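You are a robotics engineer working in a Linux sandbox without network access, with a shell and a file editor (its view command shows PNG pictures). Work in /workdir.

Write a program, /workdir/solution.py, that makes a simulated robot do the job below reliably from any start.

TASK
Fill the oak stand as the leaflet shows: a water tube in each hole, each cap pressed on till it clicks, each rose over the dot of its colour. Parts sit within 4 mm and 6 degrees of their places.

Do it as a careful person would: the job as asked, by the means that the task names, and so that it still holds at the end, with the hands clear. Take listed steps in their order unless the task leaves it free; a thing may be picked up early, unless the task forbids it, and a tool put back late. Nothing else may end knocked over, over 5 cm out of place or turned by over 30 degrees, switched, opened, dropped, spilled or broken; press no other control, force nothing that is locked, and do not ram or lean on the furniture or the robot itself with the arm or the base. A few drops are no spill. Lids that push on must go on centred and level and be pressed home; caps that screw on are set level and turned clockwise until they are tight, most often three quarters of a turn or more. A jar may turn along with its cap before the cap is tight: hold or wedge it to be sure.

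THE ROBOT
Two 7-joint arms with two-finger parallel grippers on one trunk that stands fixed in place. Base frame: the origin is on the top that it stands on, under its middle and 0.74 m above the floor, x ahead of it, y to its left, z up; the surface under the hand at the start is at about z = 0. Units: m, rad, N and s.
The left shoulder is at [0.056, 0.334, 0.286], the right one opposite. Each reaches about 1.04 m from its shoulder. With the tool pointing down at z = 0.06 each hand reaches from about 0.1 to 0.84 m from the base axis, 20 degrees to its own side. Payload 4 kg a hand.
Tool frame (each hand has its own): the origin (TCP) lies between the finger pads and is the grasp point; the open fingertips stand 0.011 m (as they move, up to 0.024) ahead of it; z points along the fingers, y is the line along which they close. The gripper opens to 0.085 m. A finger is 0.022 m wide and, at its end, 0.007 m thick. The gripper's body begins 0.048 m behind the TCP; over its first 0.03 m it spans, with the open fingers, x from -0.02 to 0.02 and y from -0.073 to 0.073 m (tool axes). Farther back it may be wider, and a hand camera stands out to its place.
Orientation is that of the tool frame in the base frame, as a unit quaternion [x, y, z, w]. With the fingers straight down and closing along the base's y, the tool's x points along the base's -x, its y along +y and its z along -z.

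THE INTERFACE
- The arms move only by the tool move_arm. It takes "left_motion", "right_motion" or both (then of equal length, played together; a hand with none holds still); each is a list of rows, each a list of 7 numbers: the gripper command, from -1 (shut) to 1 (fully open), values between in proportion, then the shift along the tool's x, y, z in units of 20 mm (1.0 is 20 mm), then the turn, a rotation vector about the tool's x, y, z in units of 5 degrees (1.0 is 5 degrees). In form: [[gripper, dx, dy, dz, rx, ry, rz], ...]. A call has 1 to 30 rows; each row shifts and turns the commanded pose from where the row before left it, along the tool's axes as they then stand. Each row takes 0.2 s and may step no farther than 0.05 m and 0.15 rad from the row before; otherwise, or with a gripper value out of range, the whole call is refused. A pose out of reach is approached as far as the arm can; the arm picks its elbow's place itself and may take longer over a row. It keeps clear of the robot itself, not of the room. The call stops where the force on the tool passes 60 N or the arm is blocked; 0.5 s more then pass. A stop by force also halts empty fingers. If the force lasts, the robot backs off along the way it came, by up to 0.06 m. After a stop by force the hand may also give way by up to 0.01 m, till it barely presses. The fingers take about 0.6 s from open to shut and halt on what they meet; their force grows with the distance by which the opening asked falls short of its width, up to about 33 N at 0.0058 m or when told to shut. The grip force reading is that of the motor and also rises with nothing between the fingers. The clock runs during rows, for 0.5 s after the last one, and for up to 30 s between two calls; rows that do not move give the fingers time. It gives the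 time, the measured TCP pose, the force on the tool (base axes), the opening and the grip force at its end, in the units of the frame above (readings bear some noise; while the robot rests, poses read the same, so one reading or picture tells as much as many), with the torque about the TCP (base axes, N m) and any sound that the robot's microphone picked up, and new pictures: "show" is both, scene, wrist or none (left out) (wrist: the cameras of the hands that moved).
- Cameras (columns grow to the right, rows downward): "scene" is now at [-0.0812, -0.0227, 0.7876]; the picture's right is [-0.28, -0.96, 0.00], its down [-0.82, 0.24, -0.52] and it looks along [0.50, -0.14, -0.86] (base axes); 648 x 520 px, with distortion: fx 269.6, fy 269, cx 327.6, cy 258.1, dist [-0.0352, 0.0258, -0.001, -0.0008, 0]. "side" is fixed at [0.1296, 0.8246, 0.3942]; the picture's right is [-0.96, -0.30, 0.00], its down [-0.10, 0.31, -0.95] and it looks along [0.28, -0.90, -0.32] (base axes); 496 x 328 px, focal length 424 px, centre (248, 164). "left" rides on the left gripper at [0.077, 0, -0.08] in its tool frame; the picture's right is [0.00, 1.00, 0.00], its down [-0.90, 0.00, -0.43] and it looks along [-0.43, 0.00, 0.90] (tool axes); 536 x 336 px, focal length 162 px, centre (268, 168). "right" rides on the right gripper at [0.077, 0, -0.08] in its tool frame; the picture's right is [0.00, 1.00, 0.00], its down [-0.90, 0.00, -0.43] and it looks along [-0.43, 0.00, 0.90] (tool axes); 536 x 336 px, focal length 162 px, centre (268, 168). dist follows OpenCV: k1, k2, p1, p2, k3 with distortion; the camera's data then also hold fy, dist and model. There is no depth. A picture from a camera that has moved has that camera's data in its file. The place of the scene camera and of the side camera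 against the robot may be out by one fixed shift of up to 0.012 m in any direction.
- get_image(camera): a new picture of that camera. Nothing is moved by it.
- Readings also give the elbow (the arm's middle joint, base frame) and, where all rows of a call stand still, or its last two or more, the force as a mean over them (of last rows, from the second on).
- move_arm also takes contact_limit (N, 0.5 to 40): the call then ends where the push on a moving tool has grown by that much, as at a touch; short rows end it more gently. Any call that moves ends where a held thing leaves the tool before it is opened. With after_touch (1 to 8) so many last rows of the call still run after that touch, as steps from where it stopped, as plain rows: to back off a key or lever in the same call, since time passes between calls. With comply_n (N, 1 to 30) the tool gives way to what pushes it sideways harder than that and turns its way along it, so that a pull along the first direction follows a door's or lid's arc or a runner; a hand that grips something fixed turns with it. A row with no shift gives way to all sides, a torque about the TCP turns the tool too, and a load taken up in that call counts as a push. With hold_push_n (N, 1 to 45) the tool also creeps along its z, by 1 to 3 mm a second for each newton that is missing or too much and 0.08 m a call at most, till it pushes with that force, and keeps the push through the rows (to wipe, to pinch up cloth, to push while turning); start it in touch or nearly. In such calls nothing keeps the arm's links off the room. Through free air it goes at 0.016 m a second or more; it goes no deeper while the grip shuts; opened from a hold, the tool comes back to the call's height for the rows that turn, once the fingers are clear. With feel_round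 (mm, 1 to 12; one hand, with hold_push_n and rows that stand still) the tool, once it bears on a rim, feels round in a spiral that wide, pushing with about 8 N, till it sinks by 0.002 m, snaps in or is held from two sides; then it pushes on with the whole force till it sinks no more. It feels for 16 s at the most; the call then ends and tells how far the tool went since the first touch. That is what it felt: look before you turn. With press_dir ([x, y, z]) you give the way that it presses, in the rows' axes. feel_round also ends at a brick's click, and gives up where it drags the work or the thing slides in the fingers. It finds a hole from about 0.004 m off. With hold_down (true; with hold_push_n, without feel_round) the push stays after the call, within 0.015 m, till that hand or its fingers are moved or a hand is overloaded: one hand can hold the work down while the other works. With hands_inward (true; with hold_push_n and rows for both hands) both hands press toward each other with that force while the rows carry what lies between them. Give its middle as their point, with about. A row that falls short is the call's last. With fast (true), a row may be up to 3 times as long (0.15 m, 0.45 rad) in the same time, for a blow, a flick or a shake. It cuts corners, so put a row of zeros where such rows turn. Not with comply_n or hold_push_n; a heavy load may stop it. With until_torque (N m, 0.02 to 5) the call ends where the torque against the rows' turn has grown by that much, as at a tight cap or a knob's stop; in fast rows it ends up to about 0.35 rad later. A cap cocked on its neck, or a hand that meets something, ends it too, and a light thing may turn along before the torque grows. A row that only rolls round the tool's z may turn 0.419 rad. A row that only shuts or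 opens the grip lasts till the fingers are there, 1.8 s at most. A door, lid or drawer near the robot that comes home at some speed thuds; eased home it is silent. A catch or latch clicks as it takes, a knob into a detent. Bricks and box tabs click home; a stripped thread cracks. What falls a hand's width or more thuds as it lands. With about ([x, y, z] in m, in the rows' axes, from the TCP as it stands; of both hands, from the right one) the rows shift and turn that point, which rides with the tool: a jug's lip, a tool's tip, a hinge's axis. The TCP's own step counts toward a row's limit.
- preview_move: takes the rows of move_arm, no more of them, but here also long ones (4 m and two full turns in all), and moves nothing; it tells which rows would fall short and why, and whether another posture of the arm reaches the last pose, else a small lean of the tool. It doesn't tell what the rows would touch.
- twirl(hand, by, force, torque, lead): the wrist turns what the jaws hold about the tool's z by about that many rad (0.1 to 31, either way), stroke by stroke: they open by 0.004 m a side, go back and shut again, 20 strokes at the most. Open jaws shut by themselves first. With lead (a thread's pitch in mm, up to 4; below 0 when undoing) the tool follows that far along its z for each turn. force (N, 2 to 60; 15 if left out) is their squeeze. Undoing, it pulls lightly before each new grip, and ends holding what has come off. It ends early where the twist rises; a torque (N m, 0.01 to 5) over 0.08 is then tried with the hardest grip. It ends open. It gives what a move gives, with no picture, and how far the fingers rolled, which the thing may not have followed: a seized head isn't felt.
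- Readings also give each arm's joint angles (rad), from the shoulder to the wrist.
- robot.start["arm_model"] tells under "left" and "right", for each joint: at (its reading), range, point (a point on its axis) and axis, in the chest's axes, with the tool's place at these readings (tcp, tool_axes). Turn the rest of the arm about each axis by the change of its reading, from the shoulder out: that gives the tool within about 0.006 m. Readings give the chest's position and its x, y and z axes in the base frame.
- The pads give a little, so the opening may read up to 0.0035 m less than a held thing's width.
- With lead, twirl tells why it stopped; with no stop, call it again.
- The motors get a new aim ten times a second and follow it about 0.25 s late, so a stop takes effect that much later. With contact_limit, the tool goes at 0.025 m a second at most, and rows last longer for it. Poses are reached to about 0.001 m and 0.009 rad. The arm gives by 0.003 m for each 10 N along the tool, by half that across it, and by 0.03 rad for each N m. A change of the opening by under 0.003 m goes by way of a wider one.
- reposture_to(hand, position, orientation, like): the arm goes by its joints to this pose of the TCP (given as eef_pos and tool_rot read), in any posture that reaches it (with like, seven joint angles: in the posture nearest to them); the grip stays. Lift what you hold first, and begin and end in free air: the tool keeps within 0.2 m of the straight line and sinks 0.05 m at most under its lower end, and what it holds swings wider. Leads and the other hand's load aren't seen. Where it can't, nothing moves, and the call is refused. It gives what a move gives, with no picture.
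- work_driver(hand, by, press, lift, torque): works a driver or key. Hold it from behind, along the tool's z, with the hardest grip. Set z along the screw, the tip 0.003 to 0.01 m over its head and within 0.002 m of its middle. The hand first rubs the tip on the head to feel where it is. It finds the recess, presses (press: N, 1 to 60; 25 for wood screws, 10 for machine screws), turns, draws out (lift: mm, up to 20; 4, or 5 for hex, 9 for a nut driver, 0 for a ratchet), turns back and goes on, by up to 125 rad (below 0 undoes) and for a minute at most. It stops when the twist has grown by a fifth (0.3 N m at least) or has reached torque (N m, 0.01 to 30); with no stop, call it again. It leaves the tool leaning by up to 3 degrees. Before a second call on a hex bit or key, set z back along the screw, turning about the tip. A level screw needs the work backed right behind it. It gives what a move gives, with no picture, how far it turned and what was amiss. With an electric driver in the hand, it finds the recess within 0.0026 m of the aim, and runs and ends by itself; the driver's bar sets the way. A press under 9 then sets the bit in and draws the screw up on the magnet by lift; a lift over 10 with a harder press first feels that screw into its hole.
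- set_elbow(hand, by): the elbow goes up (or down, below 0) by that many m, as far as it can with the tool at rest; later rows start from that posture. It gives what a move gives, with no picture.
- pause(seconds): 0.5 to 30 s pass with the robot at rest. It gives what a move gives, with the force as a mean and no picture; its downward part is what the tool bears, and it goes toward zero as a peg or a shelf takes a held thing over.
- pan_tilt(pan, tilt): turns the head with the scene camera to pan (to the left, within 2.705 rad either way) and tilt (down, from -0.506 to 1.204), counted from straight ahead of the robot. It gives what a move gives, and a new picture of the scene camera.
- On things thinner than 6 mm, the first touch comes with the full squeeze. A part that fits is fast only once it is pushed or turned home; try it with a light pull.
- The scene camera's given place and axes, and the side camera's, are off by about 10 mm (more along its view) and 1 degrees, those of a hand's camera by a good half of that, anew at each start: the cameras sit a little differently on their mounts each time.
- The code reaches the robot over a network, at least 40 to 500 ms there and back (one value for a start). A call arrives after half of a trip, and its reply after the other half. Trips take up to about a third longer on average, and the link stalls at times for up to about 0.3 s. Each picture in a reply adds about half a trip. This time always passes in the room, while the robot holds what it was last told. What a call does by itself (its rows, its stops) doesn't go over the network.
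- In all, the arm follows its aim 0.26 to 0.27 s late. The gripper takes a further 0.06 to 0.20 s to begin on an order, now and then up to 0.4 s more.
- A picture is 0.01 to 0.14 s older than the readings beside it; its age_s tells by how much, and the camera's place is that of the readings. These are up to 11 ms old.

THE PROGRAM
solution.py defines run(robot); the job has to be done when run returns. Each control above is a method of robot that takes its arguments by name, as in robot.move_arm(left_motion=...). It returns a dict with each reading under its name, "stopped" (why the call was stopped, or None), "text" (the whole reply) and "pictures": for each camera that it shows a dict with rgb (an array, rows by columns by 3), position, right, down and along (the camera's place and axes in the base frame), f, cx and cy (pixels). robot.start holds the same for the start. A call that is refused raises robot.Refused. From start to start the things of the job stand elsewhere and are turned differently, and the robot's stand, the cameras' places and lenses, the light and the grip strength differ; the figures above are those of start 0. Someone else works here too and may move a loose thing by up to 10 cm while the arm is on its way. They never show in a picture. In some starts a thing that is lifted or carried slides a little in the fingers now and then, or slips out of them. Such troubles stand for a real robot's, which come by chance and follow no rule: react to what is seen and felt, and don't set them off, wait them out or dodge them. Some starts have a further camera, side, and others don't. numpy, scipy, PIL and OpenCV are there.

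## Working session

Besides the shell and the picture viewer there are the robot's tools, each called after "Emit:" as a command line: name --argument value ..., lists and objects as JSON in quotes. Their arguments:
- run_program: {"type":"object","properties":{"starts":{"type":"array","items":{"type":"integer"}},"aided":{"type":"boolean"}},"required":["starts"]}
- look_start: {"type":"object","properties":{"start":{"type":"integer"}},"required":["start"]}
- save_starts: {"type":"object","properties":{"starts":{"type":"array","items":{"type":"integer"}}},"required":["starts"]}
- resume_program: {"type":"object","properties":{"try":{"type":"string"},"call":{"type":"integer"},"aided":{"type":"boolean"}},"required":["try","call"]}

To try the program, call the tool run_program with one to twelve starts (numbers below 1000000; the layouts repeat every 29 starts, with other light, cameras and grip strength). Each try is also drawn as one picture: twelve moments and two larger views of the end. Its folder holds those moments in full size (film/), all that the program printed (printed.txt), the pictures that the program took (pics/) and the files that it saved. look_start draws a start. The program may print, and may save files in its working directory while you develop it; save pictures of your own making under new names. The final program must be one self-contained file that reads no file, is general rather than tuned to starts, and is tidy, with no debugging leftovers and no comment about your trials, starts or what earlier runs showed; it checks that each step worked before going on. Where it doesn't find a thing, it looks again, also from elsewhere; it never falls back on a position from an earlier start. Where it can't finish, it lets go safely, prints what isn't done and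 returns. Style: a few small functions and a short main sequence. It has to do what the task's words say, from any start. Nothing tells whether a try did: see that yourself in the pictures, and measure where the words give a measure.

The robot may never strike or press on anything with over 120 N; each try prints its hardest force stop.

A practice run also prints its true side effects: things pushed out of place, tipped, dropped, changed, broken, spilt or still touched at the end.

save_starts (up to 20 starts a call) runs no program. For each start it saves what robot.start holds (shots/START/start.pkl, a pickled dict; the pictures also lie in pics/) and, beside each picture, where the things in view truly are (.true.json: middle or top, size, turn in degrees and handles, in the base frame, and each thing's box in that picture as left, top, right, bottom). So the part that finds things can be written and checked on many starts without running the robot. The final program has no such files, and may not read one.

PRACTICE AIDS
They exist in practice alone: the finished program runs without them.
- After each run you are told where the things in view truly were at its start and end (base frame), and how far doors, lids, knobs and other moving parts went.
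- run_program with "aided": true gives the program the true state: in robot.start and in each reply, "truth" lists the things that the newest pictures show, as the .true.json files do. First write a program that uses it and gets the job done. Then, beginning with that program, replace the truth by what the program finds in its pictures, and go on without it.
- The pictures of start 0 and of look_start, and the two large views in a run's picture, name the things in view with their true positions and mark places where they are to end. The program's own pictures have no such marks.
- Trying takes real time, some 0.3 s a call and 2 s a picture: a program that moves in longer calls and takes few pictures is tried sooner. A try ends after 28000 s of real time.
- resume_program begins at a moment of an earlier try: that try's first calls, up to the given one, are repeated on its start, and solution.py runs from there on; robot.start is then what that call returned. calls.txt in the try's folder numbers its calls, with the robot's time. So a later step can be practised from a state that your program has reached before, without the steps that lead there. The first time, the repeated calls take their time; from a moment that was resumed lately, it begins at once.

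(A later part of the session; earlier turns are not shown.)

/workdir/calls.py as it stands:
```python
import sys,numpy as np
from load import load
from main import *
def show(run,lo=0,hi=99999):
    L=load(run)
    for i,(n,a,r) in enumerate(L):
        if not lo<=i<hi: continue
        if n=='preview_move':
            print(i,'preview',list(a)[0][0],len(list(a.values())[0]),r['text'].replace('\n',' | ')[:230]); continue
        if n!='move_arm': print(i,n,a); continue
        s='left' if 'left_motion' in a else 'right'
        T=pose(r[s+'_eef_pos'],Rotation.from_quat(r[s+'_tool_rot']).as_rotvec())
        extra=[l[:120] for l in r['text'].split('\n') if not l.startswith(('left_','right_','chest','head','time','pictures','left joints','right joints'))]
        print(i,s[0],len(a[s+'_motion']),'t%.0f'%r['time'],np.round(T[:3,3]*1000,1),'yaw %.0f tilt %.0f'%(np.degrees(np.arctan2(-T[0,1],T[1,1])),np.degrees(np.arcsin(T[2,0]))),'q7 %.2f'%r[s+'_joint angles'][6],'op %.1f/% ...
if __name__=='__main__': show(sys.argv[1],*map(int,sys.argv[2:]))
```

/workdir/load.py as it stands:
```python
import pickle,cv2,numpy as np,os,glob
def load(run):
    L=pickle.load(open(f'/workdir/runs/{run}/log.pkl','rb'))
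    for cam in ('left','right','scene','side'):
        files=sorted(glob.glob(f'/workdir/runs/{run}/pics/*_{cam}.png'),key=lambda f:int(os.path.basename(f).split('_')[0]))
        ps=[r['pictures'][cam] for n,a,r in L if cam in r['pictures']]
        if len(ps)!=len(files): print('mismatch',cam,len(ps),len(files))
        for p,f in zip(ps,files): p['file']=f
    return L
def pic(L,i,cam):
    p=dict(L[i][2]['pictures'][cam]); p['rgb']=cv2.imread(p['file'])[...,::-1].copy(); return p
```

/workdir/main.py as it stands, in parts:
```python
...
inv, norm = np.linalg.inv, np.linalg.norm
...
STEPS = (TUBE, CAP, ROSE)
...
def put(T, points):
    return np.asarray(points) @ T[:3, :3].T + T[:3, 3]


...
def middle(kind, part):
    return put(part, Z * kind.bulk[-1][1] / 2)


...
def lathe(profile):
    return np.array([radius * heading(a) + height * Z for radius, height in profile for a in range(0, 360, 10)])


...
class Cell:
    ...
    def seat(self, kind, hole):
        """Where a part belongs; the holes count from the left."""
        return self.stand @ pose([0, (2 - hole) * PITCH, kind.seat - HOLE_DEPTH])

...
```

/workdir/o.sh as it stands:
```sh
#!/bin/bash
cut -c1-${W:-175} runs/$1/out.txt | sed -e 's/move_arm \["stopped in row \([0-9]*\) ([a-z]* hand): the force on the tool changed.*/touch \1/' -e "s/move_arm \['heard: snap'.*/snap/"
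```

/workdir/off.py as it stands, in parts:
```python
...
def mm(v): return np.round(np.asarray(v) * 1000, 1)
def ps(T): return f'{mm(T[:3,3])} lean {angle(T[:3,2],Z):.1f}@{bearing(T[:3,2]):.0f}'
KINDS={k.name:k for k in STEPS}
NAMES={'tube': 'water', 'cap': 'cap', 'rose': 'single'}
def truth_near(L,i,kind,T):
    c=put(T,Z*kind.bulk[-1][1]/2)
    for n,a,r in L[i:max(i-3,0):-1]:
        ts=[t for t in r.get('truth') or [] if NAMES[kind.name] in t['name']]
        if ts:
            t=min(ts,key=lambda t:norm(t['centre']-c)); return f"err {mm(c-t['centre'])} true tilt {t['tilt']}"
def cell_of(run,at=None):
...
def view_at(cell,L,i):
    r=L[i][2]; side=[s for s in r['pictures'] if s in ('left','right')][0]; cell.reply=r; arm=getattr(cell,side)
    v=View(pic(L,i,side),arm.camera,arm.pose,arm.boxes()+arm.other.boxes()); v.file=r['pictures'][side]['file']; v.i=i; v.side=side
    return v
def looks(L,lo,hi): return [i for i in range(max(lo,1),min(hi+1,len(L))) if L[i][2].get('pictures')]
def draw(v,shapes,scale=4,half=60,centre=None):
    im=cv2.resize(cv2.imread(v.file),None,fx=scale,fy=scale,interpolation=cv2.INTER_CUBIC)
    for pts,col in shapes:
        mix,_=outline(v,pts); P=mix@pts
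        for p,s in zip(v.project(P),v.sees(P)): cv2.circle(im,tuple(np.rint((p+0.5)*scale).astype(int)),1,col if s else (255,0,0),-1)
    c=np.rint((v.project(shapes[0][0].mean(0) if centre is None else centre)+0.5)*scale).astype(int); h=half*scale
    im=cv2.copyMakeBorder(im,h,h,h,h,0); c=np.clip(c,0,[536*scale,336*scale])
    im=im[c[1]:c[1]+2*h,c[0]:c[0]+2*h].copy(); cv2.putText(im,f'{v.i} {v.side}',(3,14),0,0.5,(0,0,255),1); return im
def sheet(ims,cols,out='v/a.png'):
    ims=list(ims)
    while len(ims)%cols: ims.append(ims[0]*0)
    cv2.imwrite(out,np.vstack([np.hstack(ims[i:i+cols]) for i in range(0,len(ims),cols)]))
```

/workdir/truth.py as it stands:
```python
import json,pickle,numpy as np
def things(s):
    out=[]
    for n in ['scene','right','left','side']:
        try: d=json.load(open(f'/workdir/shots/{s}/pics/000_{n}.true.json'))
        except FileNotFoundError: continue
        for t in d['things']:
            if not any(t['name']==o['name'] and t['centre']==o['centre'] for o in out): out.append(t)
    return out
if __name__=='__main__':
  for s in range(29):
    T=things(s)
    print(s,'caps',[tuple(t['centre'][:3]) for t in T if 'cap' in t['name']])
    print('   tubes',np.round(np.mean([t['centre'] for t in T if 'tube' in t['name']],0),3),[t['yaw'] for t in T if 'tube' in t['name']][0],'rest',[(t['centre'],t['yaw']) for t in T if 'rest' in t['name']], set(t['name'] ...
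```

View /workdir/runs/037_start2/film.png

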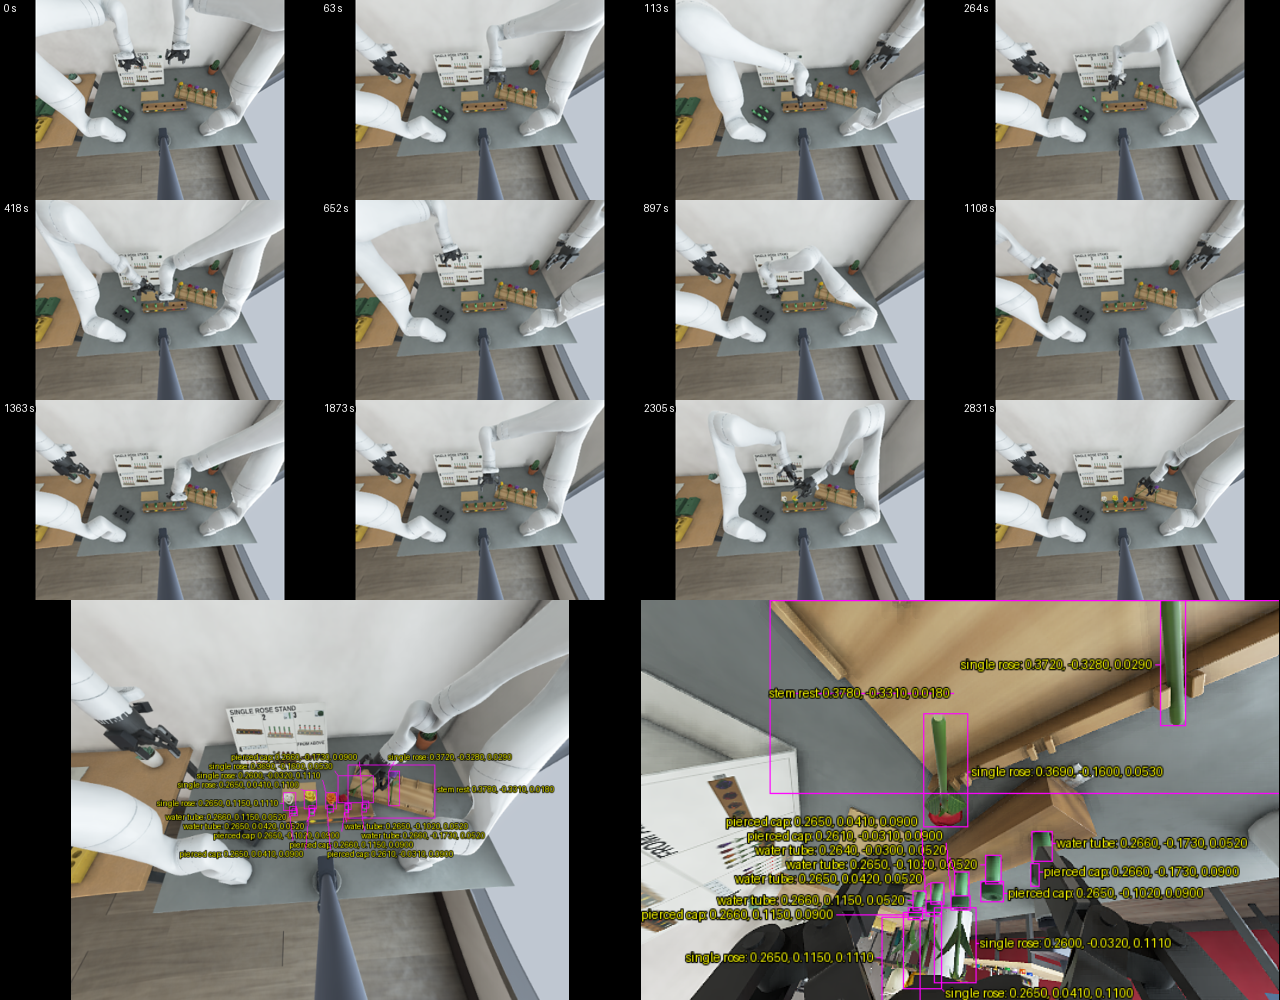

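```bash
cd /workdir && grep -E "STOCK|PICK|SETBACK|DROPPED|RECOUNT|TIPPED|hollow|look_again|set_down|thud|REFUSED|out of reach|push False" runs/037_start9/out.txt | sed -E 's/ r\[[^c]*c\[/ c[/' | cut -c1-150 | sed -n '20,200p'; W=150 ./o.sh 037_start2 | sed -n '/TIPPED/,/STATE/p'
```

```text
323     . move_arm ['heard: thud']
323 DROPPED [224.8  80.3 151.4]
323 SETBACK dropped on purpose
333 RECOUNT [1, 1, 1, 1, 1]
355 STOCK 6 c[333, -143, 8] c[265, 127, 8] c[68, 167, 8] c[113, -25, 8] c[210, 20, 8]
357 PICK cap 0 right (0, 0) [ 67.5 167.5   1.5] lean 0.0@0 t=810
360   hollow 1.00
388 PICK cap 1 right (285, 0) [265.  127.5   1.5] lean 0.0@0 t=862
391 SETBACK the cap is not where it was seen
414 STOCK 6 c[333, -143, 8] c[115, -23, 8] c[210, 22, 8] c[173, 112, 8]
416 PICK cap 1 right (30, 0) [172.5 112.5   1.5] lean 0.0@0 t=930
419   hollow 1.06
444 PICK cap 2 left (0, 0) [210.   22.5   1.5] lean 0.0@0 t=981
445   look_again [207.4  23.7  13.5] lean 90.0@22 err [2.4 1.1 6.5] true tilt 0
447 PICK cap 2 left (10, -45) [207.4  23.7  13.5] lean 90.0@22 t=986
448 SETBACK the cap is not where it was seen
469 STOCK 6 c[333, -145, 8] c[113, -25, 8] c[210, 22, 8]
473 PICK cap 2 left (180, 0) [210.   22.5   1.5] lean 0.0@0 t=1051
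476   hollow 1.15
483 DROPPED [179.5 -82.3 153.1]
483 SETBACK dropped on purpose
493 RECOUNT [2, 2, 1, 1, 1]
515 STOCK 6 c[343, -143, 8] c[115, -25, 8] c[148, -115, 60]
519 PICK cap 2 left (135, -7) [ 147.5 -115.    53.5] lean 0.0@0 t=1164
520   look_again [ 140.9 -113.    65.3] lean 90.0@11 err [ 0.2 -1.8  2.3] true tilt 90
520 SETBACK the cap cannot be reached
530 RECOUNT [2, 2, 1, 1, 1]
552 STOCK 6 c[340, -138, 8] c[113, -25, 8] c[148, -115, 60]
557 PICK cap 2 left (315, 7) [ 147.5 -115.    53.5] lean 0.0@0 t=1264
558   look_again [ 140.5 -110.6   65.7] lean 90.0@5 err [-0.  -0.1  2.7] true tilt 90
558 SETBACK the cap cannot be reached
567 RECOUNT [2, 2, 1, 1, 1]
589 STOCK 6 c[333, -143, 8] c[115, -28, 8] c[218, 162, 8]
591 PICK cap 2 right (345, 15) [ 332.5 -142.5    1.5] lean 0.0@0 t=1345
594   hollow 0.98
617 PICK cap 3 left (60, -15) [217.5 162.5   1.5] lean 0.0@0 t=1393
618 SETBACK the cap is not where it was seen
638 STOCK 6 c[115, -25, 8] c[148, -110, 60]
642 PICK cap 3 left (180, 0) [115.  -25.    1.5] lean 0.0@0 t=1456
643   look_again [122.1 -26.1  13.3] lean 90.0@151 err [ 0.4 -0.9  6.3] true tilt 0
643 SETBACK the cap cannot be reached
664 STOCK 6 c[113, -23, 8] c[215, 167, 8]
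668 PICK cap 3 left (180, 0) [112.5 -22.5   1.5] lean 0.0@0 t=1524
669   look_again [108.7 -23.3  13.7] lean 90.0@7 err [-0.9 -0.6  6.7] true tilt 0
669 SETBACK the cap cannot be reached
678 RECOUNT [2, 2, 2, 1, 1]
700 STOCK 6 c[115, -23, 8] c[148, -115, 60]
704 PICK cap 3 left (135, -7) [ 147.5 -115.    53.5] lean 0.0@0 t=1616
707   hollow 0.97
714 DROPPED [ 195.  -189.9  166.1]
714 SETBACK dropped on purpose
724 RECOUNT [2, 2, 2, 1, 1]
746 STOCK 6 c[115, -25, 8] c[208, -198, 37]
750 PICK cap 3 left (180, 0) [115.  -25.    1.5] lean 0.0@0 t=1726
751   look_again [109.2 -23.9  13.7] lean 90.0@10 err [-0.4 -0.8  6.7] true tilt 0
751 SETBACK the cap cannot be reached
760 RECOUNT [2, 2, 2, 1, 1]
782 STOCK 6 c[113, -23, 8] c[208, -185, 60]
786 PICK cap 3 left (180, -7) [112.5 -22.5   1.5] lean 0.0@0 t=1819
787 SETBACK the cap is not where it was seen
798 RECOUNT [2, 2, 2, 1, 1]
820 STOCK 6 c[115, -23, 8] c[148, -115, 60]
822 PICK cap 3 right (300, -15) [ 147.5 -115.    53.5] lean 0.0@0 t=1911
823   look_again [ 140.3 -110.5   65.4] lean 90.0@8 err [-0.2  0.5  2.4] true tilt 90
823 SETBACK the cap cannot be reached
834 RECOUNT [2, 2, 2, 1, 1]
856 STOCK 6 c[113, -25, 8] c[215, -203, 8]
856 SETBACK the cap cannot be reached
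867 RECOUNT [2, 2, 2, 1, 1]
889 STOCK 6 c[113, -23, 8] c[208, -185, 60]
893 PICK cap 3 left (180, 0) [112.5 -22.5   1.5] lean 0.0@0 t=2090
896 SETBACK the cap is not where it was seen
905 RECOUNT [2, 2, 2, 1, 1]
927 STOCK 6 c[113, -23, 8] c[208, -180, 60]
931 PICK cap 3 left (180, -7) [112.5 -22.5   1.5] lean 0.0@0 t=2185
934 SETBACK the cap is not where it was seen
945 RECOUNT [2, 2, 2, 1, 1]
967 STOCK 6 c[115, -25, 8] c[210, -198, 8]
967 SETBACK the cap cannot be reached
977 RECOUNT [2, 2, 2, 1, 1]
999 STOCK 6 c[113, -23, 8] c[210, -185, 60]
1001 PICK cap 3 right (345, 30) [ 210.  -185.    53.5] lean 0.0@0 t=2359
1004   hollow 0.96
1024   push False foot [4.4 1.9 6.7] F [0.9, 0.5, 9.3]
1052   push False foot [2.2 3.7 5.9] F [0.2, -0.3, 9.1]
1063   push False foot [3.6 3.7 5.7] F [0.9, -0.8, 7.7]
1064 SETBACK the cap did not go in
1071   set_down [340.3 -10.6  10.1] lean 0.5@-130
1083 RECOUNT [2, 2, 2, 1, 1]
1105 STOCK 6 c[345, -10, 8] c[385, 35, 8]
1108 PICK cap 4 right (105, 30) [385.   35.    1.5] lean 0.0@0 t=2614
1109   look_again [392.5  33.2  13.5] lean 90.0@135 err [44.9 45.8 -2.5] true tilt 84
1111 PICK cap 4 right (5, -60) [392.5  33.2  13.5] lean 90.0@135 t=2619
1112   look_again [393.7  32.9  13.5] lean 90.0@134 err [46.2 45.6 -2.5] true tilt 84
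1114   look_again [393.5  32.8  12.2] lean 86.8@134 err [46.  45.5 -3.4] true tilt 84
1117 SETBACK the fingers met something beside the cap
1128 RECOUNT [2, 2, 2, 1, 1]
1150 STOCK 6 c[345, -10, 8] c[393, 37, 8]
1152 PICK cap 4 right (210, 30) [392.5  37.5   1.5] lean 0.0@0 t=2718
1153   look_again [385.5  42.2  13.7] lean 90.0@-45 err [46.1 45.6 -2.3] true tilt 84
1153 SETBACK the cap cannot be reached
1163 RECOUNT [2, 2, 2, 1, 1]
1185 STOCK 6 c[345, -8, 8] c[385, 32, 8]
1189 PICK cap 4 left (30, 15) [345.   -7.5   1.5] lean 0.0@0 t=2810
1192   look_again [339.3 -12.8  15.2] lean 90.0@47 err [-0.2 -0.1 -0.8] true tilt 84
1197 PICK cap 4 right (350, -60) [339.3 -12.8  15.2] lean 90.0@47 t=2830
1198   look_again [339.1 -13.1  15.2] lean 90.0@47 err [-0.4 -0.3 -0.8] true tilt 84
1200   look_again [339.9 -11.8  16.7] lean 99.7@45 err [ 0.4  0.8 -0.4] true tilt 84
1210   set_down [341.7 -40.3  14.7] lean 13.7@152
1210 SETBACK the cap had to be turned
1107 TIPPED
1109   seated cap [-3.  -3.3  0.1] [0.9  0.82] err [ 0.3 -0.8 -0.3] true tilt 5
1114   closed 34.6 38.0 7.9
1120   seated cap [-3.7 -2.1  0.4] [0.92 0.96] err [-0.4 -0.7 -0.1] true tilt 5
1125   closed 34.6 37.9 8.3
1130   seated cap [-3.9 -2.   0.3] [0.89 0.96] err [-0.5 -0.6 -0.2] true tilt 5
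1135   closed 34.6 37.8 7.8
1144   seated rose [0. 0. 0.] [0.] err [ 5.  2. -2.] true tilt 5
1144   seated rose [-2.3  2.3 -0. ] [1.] err [ 2.8  4.3 -2. ] true tilt 5
1144   is_seated True err [ 5.  2. -2.] true tilt 5
1144 STATE [3, 3, 3, 2, 2] t=2423 cpu 221
```

```bash
cd /workdir && for r in runs/0*; do if [ -f $r/out.txt ]; then n=$(grep -c "picked" $r/out.txt); s=$(grep -E "left the tool|slipped|thud" $r/out.txt | grep -v "^.*DROPPED" | cut -c1-130 | head -3 | tr '\n' '|'); echo "$r picks=$n $s"; fi; done | grep -v "picks=0 $"
```

```text
runs/020_start0 picks=21 296     . move_arm ['heard: thud', 'stopped in row 9 (right hand): the held thing left the tool; the commanded pose is now the mea|
runs/021_start3 picks=11 471     . move_arm ['stopped in row 2 (right hand): the held thing left the tool; the commanded pose is now the measured one']|
runs/022_start14 picks=15 357     . move_arm ['stopped in row 2 (right hand): the held thing left the tool; the commanded pose is now the measured one']|359     . move_arm ['stopped in row 2 (right hand): the held thing left the tool; the commanded pose is now the measured one']|372     . move_arm ['stopped in row 2 (right hand): the held thing left the tool; the commanded pose is now the measured one']|
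runs/022_start8 picks=5 302     . move_arm ['heard: thud']|
runs/023_start14 picks=5 17     . move_arm ['stopped in row 2 (right hand): the held thing left the tool; the commanded pose is now the measured one']|56     . move_arm ['stopped in row 2 (right hand): the held thing left the tool; the commanded pose is now the measured one']|175     . move_arm ['stopped in row 5 (right hand): the held thing left the tool; the commanded pose is now the measured one']|
runs/025_start1 picks=16 778     . move_arm ['stopped in row 2 (right hand): the held thing left the tool; the commanded pose is now the measured one']|782     . move_arm ['stopped in row 2 (right hand): the held thing left the tool; the commanded pose is now the measured one']|
runs/025_start15 picks=14 390     . move_arm ['stopped in row 2 (right hand): the held thing left the tool; the commanded pose is now the measured one']|394     . move_arm ['stopped in row 2 (right hand): the held thing left the tool; the commanded pose is now the measured one']|476     . move_arm ['stopped in row 2 (right hand): the held thing left the tool; the commanded pose is now the measured one']|
runs/025_start8 picks=11 
runs/025_start9 picks=8 
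runs/028_start14 picks=0 8     . move_arm ['stopped in row 2 (right hand): the held thing left the tool; the commanded pose is now the measured one']|12     . move_arm ['stopped in row 2 (right hand): the held thing left the tool; the commanded pose is now the measured one']|159     . move_arm ['stopped in row 2 (right hand): the held thing left the tool; the commanded pose is now the measured one']|
runs/028_start15 picks=0 26     . move_arm ['stopped in row 2 (right hand): the held thing left the tool; the commanded pose is now the measured one']|28     . move_arm ['stopped in row 2 (right hand): the held thing left the tool; the commanded pose is now the measured one']|159     . move_arm ['stopped in row 2 (right hand): the held thing left the tool; the commanded pose is now the measured one']|
runs/031_start22 picks=5 
runs/031_start9 picks=7 
runs/036_start16 picks=15 
runs/036_start21 picks=15 
runs/036_start26 picks=15 
runs/036_start8 picks=15 
runs/037_start2 picks=22 379     . move_arm ['heard: thud']|494     . move_arm ['heard: thud']|992     . move_arm ['heard: thud, thud, thud']|
runs/037_start9 picks=15 323     . move_arm ['heard: thud']|
```

```bash
cd /workdir && cat > t_meas.py <<'E'
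from off import *
import sys
run=sys.argv[1]; L=load(run); M=pickle.load(open(f'runs/{run}/meas.pkl','rb')); ims=[]
for i in map(int,sys.argv[2:]):
    cell=cell_of(run,i)
    for name,guess,ids,slack,pivot,shown,(T,sh) in M:
        if ids[-1]==i:
            k=KINDS[name]; v=view_at(cell,L,i); print(i,name,ids,ps(T),sh,truth_near(L,i,k,T))
            ims.append(draw(v,[(put(T,lathe(k.profile)),(0,0,255))],4,50)); break
sheet(ims,4)
E
python3 t_meas.py 037_start9 445 448 474 476 643 669 751 787 894 896 932 934
```

```text
445 cap [445] [211.1  25.5   1.5] lean 0.0@0 [0.51] err [0.1 0.5 1. ] true tilt 0
448 cap [448] [207.6  23.7  13.5] lean 90.0@25 [0.47] err [2.5 1.4 6.5] true tilt 0
474 cap [474] [211.3  25.3   1.5] lean 0.0@0 [0.9] err [0.3 0.3 1. ] true tilt 0
476 cap [474, 476] [211.1  25.    0.3] lean 0.0@0 [0.93 0.93] err [ 0.1 -0.  -0.2] true tilt 0
643 cap [643] [117.4 -22.6   1.5] lean 0.0@0 [0.52] err [ 1.4 -0.6  1. ] true tilt 0
669 cap [669] [117.  -22.9   1.5] lean 0.0@0 [0.6] err [ 1.  -0.9  1. ] true tilt 0
751 cap [751] [117.6 -23.1   1.5] lean 0.0@0 [0.57] err [ 1.6 -1.1  1. ] true tilt 0
787 cap [787] [118.1 -22.6   1.5] lean 0.0@0 [0.44] err [ 2.1 -0.6  1. ] true tilt 0
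894 cap [894] [117.2 -22.9   1.5] lean 0.0@0 [0.62] err [ 1.2 -0.9  1. ] true tilt 0
896 cap [894, 896] [117.1 -22.6   0.6] lean 0.0@0 [0.6  0.28] err [ 1.1 -0.6  0.1] true tilt 0
932 cap [932] [118.6 -23.1   1.5] lean 0.0@0 [0.51] err [ 2.6 -1.1  1. ] true tilt 0
934 cap [932, 934] [118.6 -23.1   1.6] lean 0.0@0 [0.51 0.  ] err [ 2.6 -1.1  1.1] true tilt 0
```

View /workdir/v/a.png

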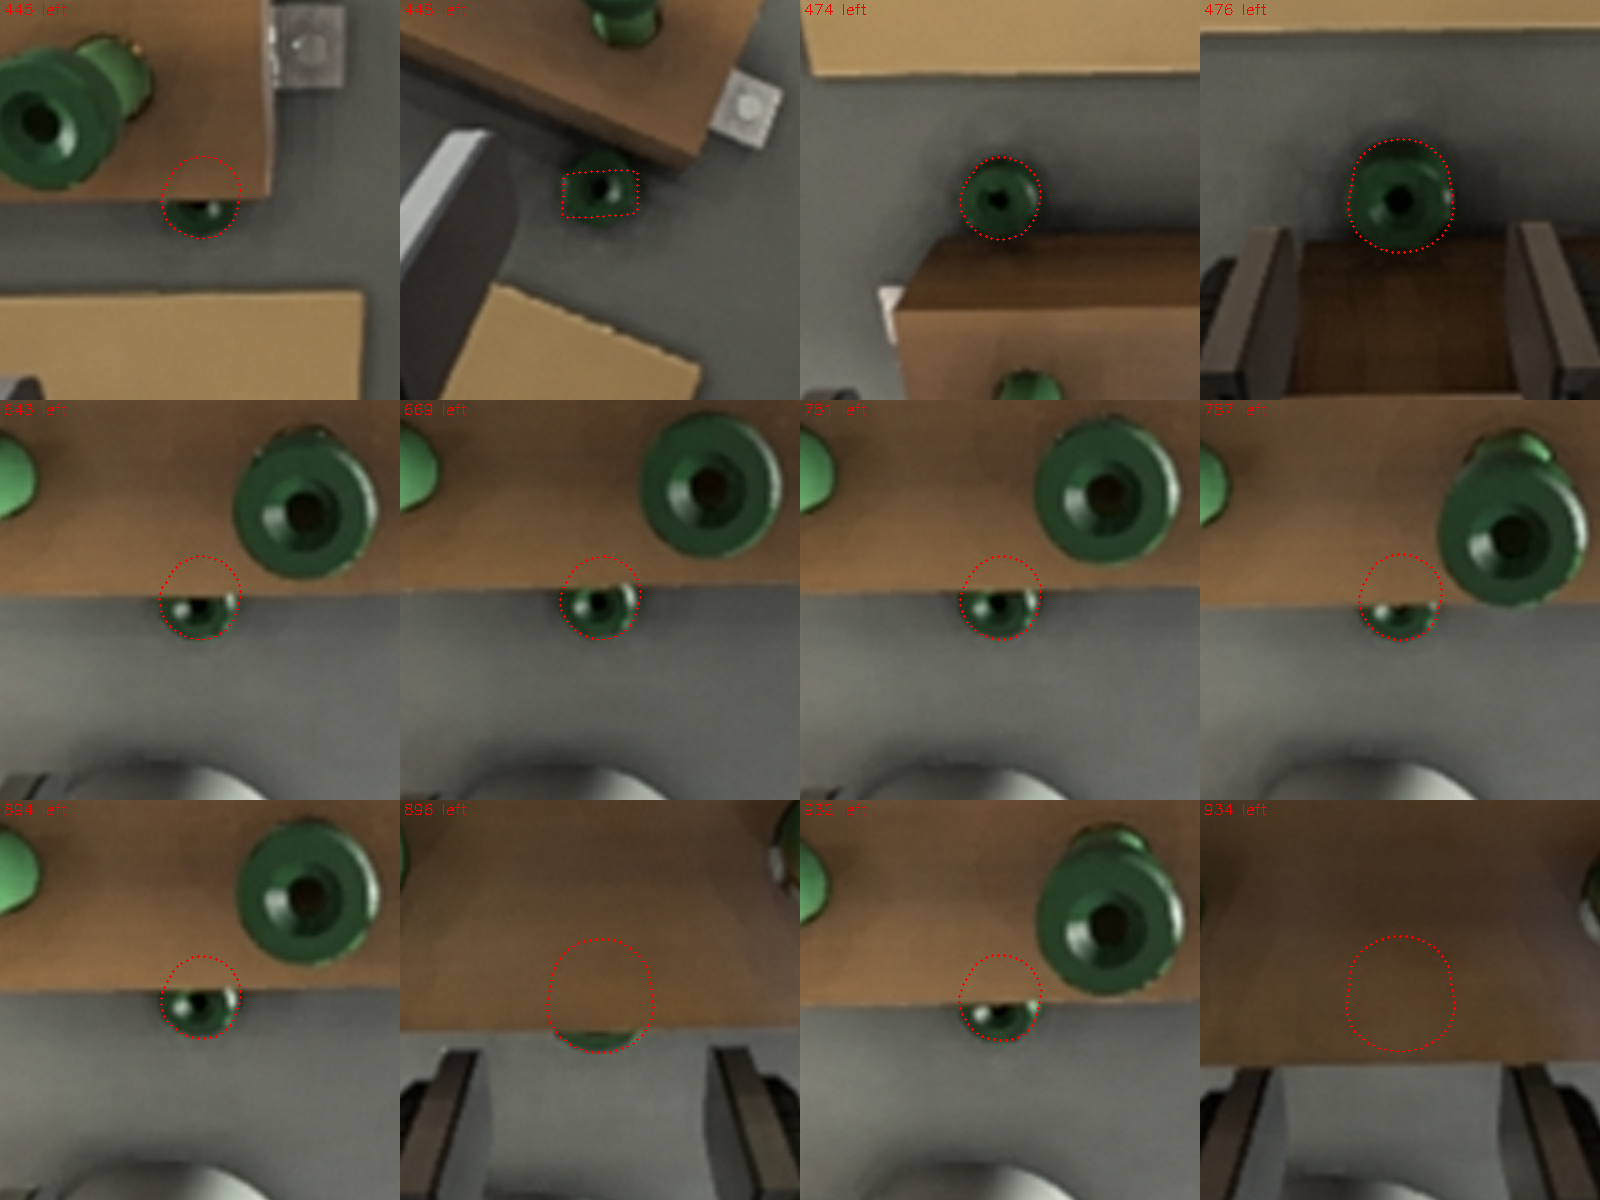

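```bash
cd /workdir && python3 t_meas.py 037_start2 598 652 677 700 737 739 866 871 && cp v/a.png v/b.png && python3 t_meas.py 037_start9 520 705 707 1002 1004 1109 1190 1192 && python3 -c "
import cv2,numpy as np
cv2.imwrite('v/a.png',np.vstack([cv2.imread('v/b.png'),cv2.imread('v/a.png')]))"; W=200 ./o.sh 020_start0 | grep -B8 -A6 "^296" ; W=200 ./o.sh 022_start8 | grep -B8 -A6 "^302"
```

```text
598 cap [598] [308.5  10.4   1.5] lean 0.0@0 [0.37] err [-1.5 -1.6 -3. ] true tilt 90
652 cap [652] [308.3  10.4   1.5] lean 0.0@0 [0.35] err [-1.7 -1.6 -3. ] true tilt 90
677 cap [677] [307.9  10.    1.5] lean 0.0@0 [0.35] err [-2.1 -2.  -3. ] true tilt 90
700 cap [700] [308.2  10.7   1.5] lean 0.0@0 [0.47] err [-1.8 -1.3 -3. ] true tilt 90
737 cap [737] [307.1  12.3   1.5] lean 0.0@0 [0.93] err [-2.9  0.3 -3. ] true tilt 90
739 cap [737, 739] [308.3  11.1   4.8] lean 0.0@0 [0.86 0.85] err [-1.7 -0.9  0.3] true tilt 90
866 cap [866] [373.1 -13.4   1.5] lean 0.0@0 [0.64] err [-0.9 -1.4 -3. ] true tilt 90
871 cap [871] [368.9 -12.6  13.4] lean 90.0@-1 [1.] err [ 1.4 -0.7  2.4] true tilt 90
520 cap [520] [ 146.8 -109.    53.5] lean 0.0@0 [0.49] err [-0.2  1.  -3. ] true tilt 90
705 cap [705] [ 160.4 -118.1   53.5] lean 0.0@0 [0.68] err [13.4 -8.1 -3. ] true tilt 90
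707 cap [705, 707] [ 164.1 -130.4   82.2] lean 0.0@0 [0.62 0.67] err [-0.9 -0.4 -1.3] true tilt 0
1002 cap [1002] [ 208.8 -189.6   53.5] lean 0.0@0 [0.87] err [  0.8  -3.6 -18. ] true tilt 0
1004 cap [1002, 1004] [ 208.1 -186.    73.2] lean 0.0@0 [0.86 0.98] err [ 0.1 -0.   1.7] true tilt 0
1109 cap [1109] [390.5  40.2   1.5] lean 0.0@0 [0.66] err [47.5 48.2 -8. ] true tilt 84
1190 cap [1190] [347.3  -6.4   1.5] lean 0.0@0 [0.67] err [ 3.3  1.6 -8. ] true tilt 84
1192 cap [1190, 1192] [346.5  -5.6   3.2] lean 0.0@0 [0.56 0.61] err [ 2.5  2.4 -6.3] true tilt 84
    cap [435.   47.5   1.5] lean 0.0@0  
    cap [150.  277.5   1.5] lean 0.0@0  
    cap [162.5  77.5   1.5] lean 0.0@0  
    cap [265.  -52.5   1.5] lean 0.0@0 
287 PICK cap 0 right (0, 0) [412.5 162.5   1.5] lean 0.0@0 t=491
288   measure cap [416.7 165.    1.5] lean 0.0@0 moved [ 4.2  2.5 -0. ] turned 0.0 [1.] err [0.7 0.  1. ] true tilt 0
290   measure cap [417.7 165.1  -2.1] lean 0.0@0 moved [ 1.1  0.  -3.6] turned 0.0 [0.95 1.  ] err [ 1.7  0.1 -2.6] true tilt 0
294   picked 23.1 32.7
296     . move_arm ['heard: thud', 'stopped in row 9 (right hand): the held thing left the tool; the commanded pose is now the measured one']
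296 SETBACK the cap did not get to the stand
320 STOCK 6 [(array([262., 252.]), 5), (array([ 410., -328.]), 21), (array([572.8, 180. ]), 0)] 
    rose [ 295.6 -294.6   32.1] lean 93.5@20 [0.98 0.99 0.57 0.   1.37] 
    rose [ 349.4 -435.3   32.1] lean 93.5@24 [0.31 0.69 0.67 0.78 1.23] 
    rose [ 321.9 -365.3   32.1] lean 93.5@24 [1.01 1.9  1.71 1.34 0.04] 
    rose [ 268.4 -230.9   32.1] lean 93.5@28 [0.98 0.12 0.33 0.88 1.87] 
    rose [ 374.4 -505.3   32.1] lean 93.5@24 [0.98 0.56 0.11 0.47 1.67] 
282   measure tube [113.   63.1  92.9] lean 1.4@68 moved [-2.2 -0.6 -2.8] turned 1.5 [0.74 0.07] err [-17.6   3.  -50.1] true tilt 38
285     . touch 8
286     . touch 3
286   push False foot [  0.2   1.  -18.9] F [-0.6, 0.4, 1.0]
289   measure tube [111.9  64.9  80.6] lean 2.8@-0 moved [  0.8   1.  -16.8] turned 2.6 [0.7  0.21] err [-1.2  1.9 68.6] true tilt 0
292   measure tube [114.1  62.6  93.6] lean 1.5@96 moved [-0.4  0.1 -3.6] turned 1.3 [0.98 0.09] err [-16.    4.6 -70.4] true tilt 39
297     . touch 10
297   push True foot [ -1.4  -0.7 -37.7] F [0.7, 0.0, 0.0]
302     . move_arm ['heard: thud']
304   measure tube [113.1  64.   11.1] lean 2.8@60 moved [-1.5  0.4 -0.9] turned 2.8 [0.97] err [-2.   1.7 -0.9] true tilt 0
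304   seated tube [-0.1  2.9 -1. ] [0.97] err [-2.   1.7 -0.9] true tilt 0
304   is_seated True err [-0.9  0.4  0. ] true tilt 0
304 STATE [1, 0, 0, 0, 0] t=524 cpu 59
308 PICK tube 1 right (330, 30) [225. 295.   5.] lean 0.0@0 t=532
309   measure tube [227.8 295.1   5. ] lean 0.0@0 moved [2.8 0.1 0. ] turned 0.0 [1.] err [-0.2 -0.9  0. ] true tilt 0
```

View /workdir/v/a.png

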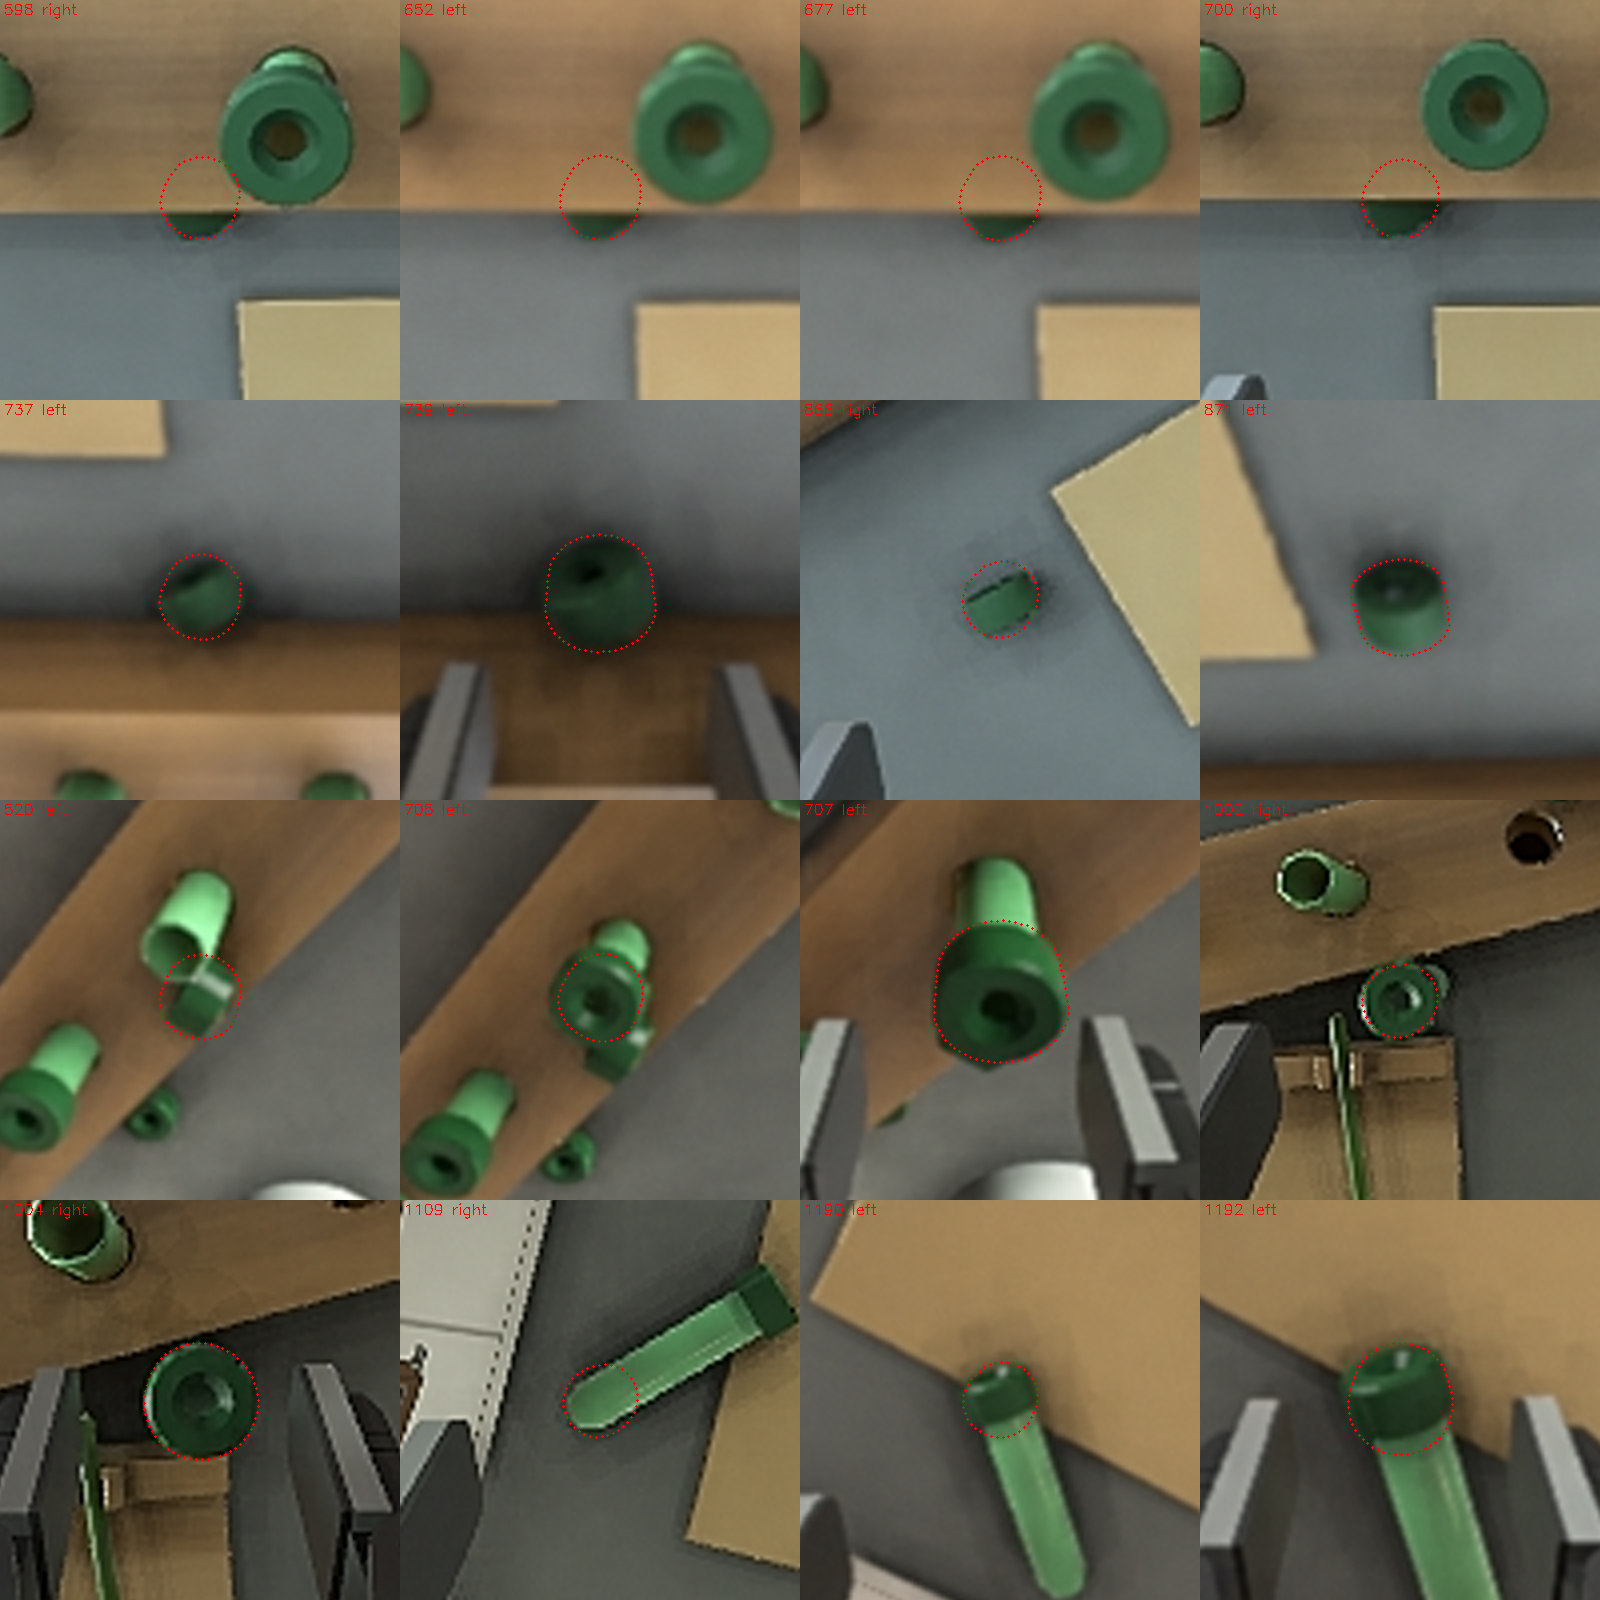

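```bash
cd /workdir && python3 calls.py 037_start2 1100 1122 | cut -c1-150; python3 - <<'E'
from off import *
L=load('037_start2'); cell=cell_of('037_start2',1100)
for i in looks(L,1095,1145):
    s=[]
    for k in STEPS:
        c=middle(k,cell.seat(k,2))
        ts=[t for t in L[i][2].get('truth') or [] if NAMES[k.name] in t['name'] and norm(t['centre']-c)<0.02]
        if ts: s.append(f"{k.name} {mm(ts[0]['centre']-c)} {ts[0]['tilt']}")
    print(i,*s)
ims=[]
for i in (1102,1103,1108,1109,1119,1120):
    try: v=view_at(cell,L,i)
    except Exception as e: continue
    ims.append(cv2.imread(v.file))
sheet(ims,2)
E
```

```text
1100 r 1 t2352 [272.6 -41.1 271.6] yaw 125 tilt -89 q7 -0.24 op 39.5/8.8 F [-0.1, -0.7, -0.8]  
1101 r 1 t2354 [271.4 -41.3 271. ] yaw 125 tilt -89 q7 -0.23 op 39.5/8.4 F [0.0, 0.3, -0.2]  
1102 r 18 t2358 [271.8 -40.9 185.8] yaw 125 tilt -89 q7 -0.07 op 39.5/8.1 F [-0.1, 0.2, 0.4]  
1103 l 1 t2359 [416.4  14.6 178.5] yaw -45 tilt 0 q7 -2.51 op 85.0/0.1 F [0.6, -0.1, 0.1] ['1171_left'] 
1104 r 1 t2361 [271.9 -40.9 186. ] yaw 125 tilt -88 q7 -0.07 op 39.5/8.6 F [0.0, 0.4, 0.6]  
1105 r 2 t2362 [272.  -41.  187.2] yaw 125 tilt -89 q7 -0.07 op 60.4/0.0 F [0.0, -0.4, 0.4]  
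1106 r 9 t2365 [250.6 -57.2 185.4] yaw 125 tilt -89 q7 -0.00 op 61.1/0.9 F [1.2, 0.9, 0.8]  ['heard: pop']
1107 r 9 t2368 [271.6 -41.8 186.1] yaw 125 tilt -89 q7 -0.07 op 60.3/0.1 F [0.6, 0.0, -0.2]  ['heard: snap']
1108 r 1 t2369 [271.6 -42.  186.1] yaw 125 tilt -89 q7 -0.07 op 60.3/0.0 F [-0.1, 0.0, -0.6] ['176_right'] 
1109 l 1 t2370 [416.4  14.6 178.5] yaw -45 tilt 0 q7 -2.51 op 85.0/0.0 F [0.1, 0.2, -0.2] ['1177_left'] 
1110 r 3 t2372 [263.3 -50.5 186.8] yaw 125 tilt -89 q7 -0.04 op 60.3/0.0 F [-0.4, -0.7, -0.4]  
1111 r 2 t2374 [263.4 -50.3 186.8] yaw 125 tilt -89 q7 -0.04 op 52.0/0.0 F [-0.6, 0.7, 0.2]  
1112 r 2 t2375 [263.5 -50.3 186.7] yaw 125 tilt -89 q7 -0.04 op 38.2/4.1 F [0.0, -0.2, 0.0]  
1113 r 2 t2377 [263.5 -50.3 186.7] yaw 125 tilt -89 q7 -0.04 op 51.5/0.1 F [-0.7, -0.2, 0.0]  
1114 r 2 t2378 [263.6 -50.3 186.5] yaw 125 tilt -88 q7 -0.04 op 38.0/7.9 F [0.6, -0.5, 0.2]  
1115 r 4 t2380 [272.6 -41.9 188.2] yaw 125 tilt -89 q7 -0.08 op 38.0/9.2 F [-1.8, -0.7, 0.1]  
1116 r 1 t2381 [271.5 -42.2 187.7] yaw 125 tilt -88 q7 -0.07 op 38.5/8.7 F [-0.6, 0.0, 0.8]  
1117 r 1 t2382 [272.4 -41.6 188.1] yaw 125 tilt -89 q7 -0.08 op 38.0/8.8 F [-0.5, -0.1, 0.4]  
1118 r 2 t2384 [272.4 -41.6 188. ] yaw 125 tilt -88 q7 -0.07 op 60.4/0.0 F [-0.8, -0.1, 0.4]  
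1119 r 1 t2385 [272.4 -41.6 188. ] yaw 125 tilt -88 q7 -0.07 op 60.4/0.0 F [0.7, 0.3, 0.1] ['187_right'] 
1120 l 1 t2387 [416.4  14.6 178.5] yaw -45 tilt 0 q7 -2.51 op 85.0/0.0 F [0.3, -1.0, 0.2] ['1188_left'] 
1121 r 4 t2389 [261.3 -46.  189.5] yaw 125 tilt -88 q7 -0.04 op 60.4/0.0 F [0.2, -0.1, 0.7]  
1096 tube [-0.  1.  0.] 0 cap [-0.   1.   0.5] 0
1097 tube [-0.  1.  0.] 0 cap [-0.   1.   0.5] 0
1103 tube [-0. -0.  0.] 0 cap [-0.  -0.   0.5] 0 rose [2. 2. 4.] 1
1108 tube [-1. -1.  0.] 3 cap [-3.  -2.   0.5] 5 rose [-3. -3.  1.] 5
1109 tube [-1. -1.  0.] 3 cap [-3.  -2.   0.5] 5 rose [-3. -3.  1.] 5
1119 tube [-1. -0.  0.] 3 cap [-3.  -1.   0.5] 5 rose [-4. -2.  1.] 5
1120 tube [-1. -0.  0.] 3 cap [-3.  -1.   0.5] 5 rose [-4. -2.  1.] 5
1129 tube [-1. -0.  0.] 3 cap [-3.  -1.   0.5] 5 rose [-4. -2.  2.] 5
1130 tube [-1. -0.  0.] 3 cap [-3.  -1.   0.5] 5 rose [-4. -2.  2.] 5
1143 tube [-1. -0.  0.] 4 cap [-4.  -1.   0.5] 6 rose [-5. -2.  2.] 5
1144 tube [-1. -0.  0.] 4 cap [-4.  -1.   0.5] 6 rose [-5. -2.  2.] 5
```

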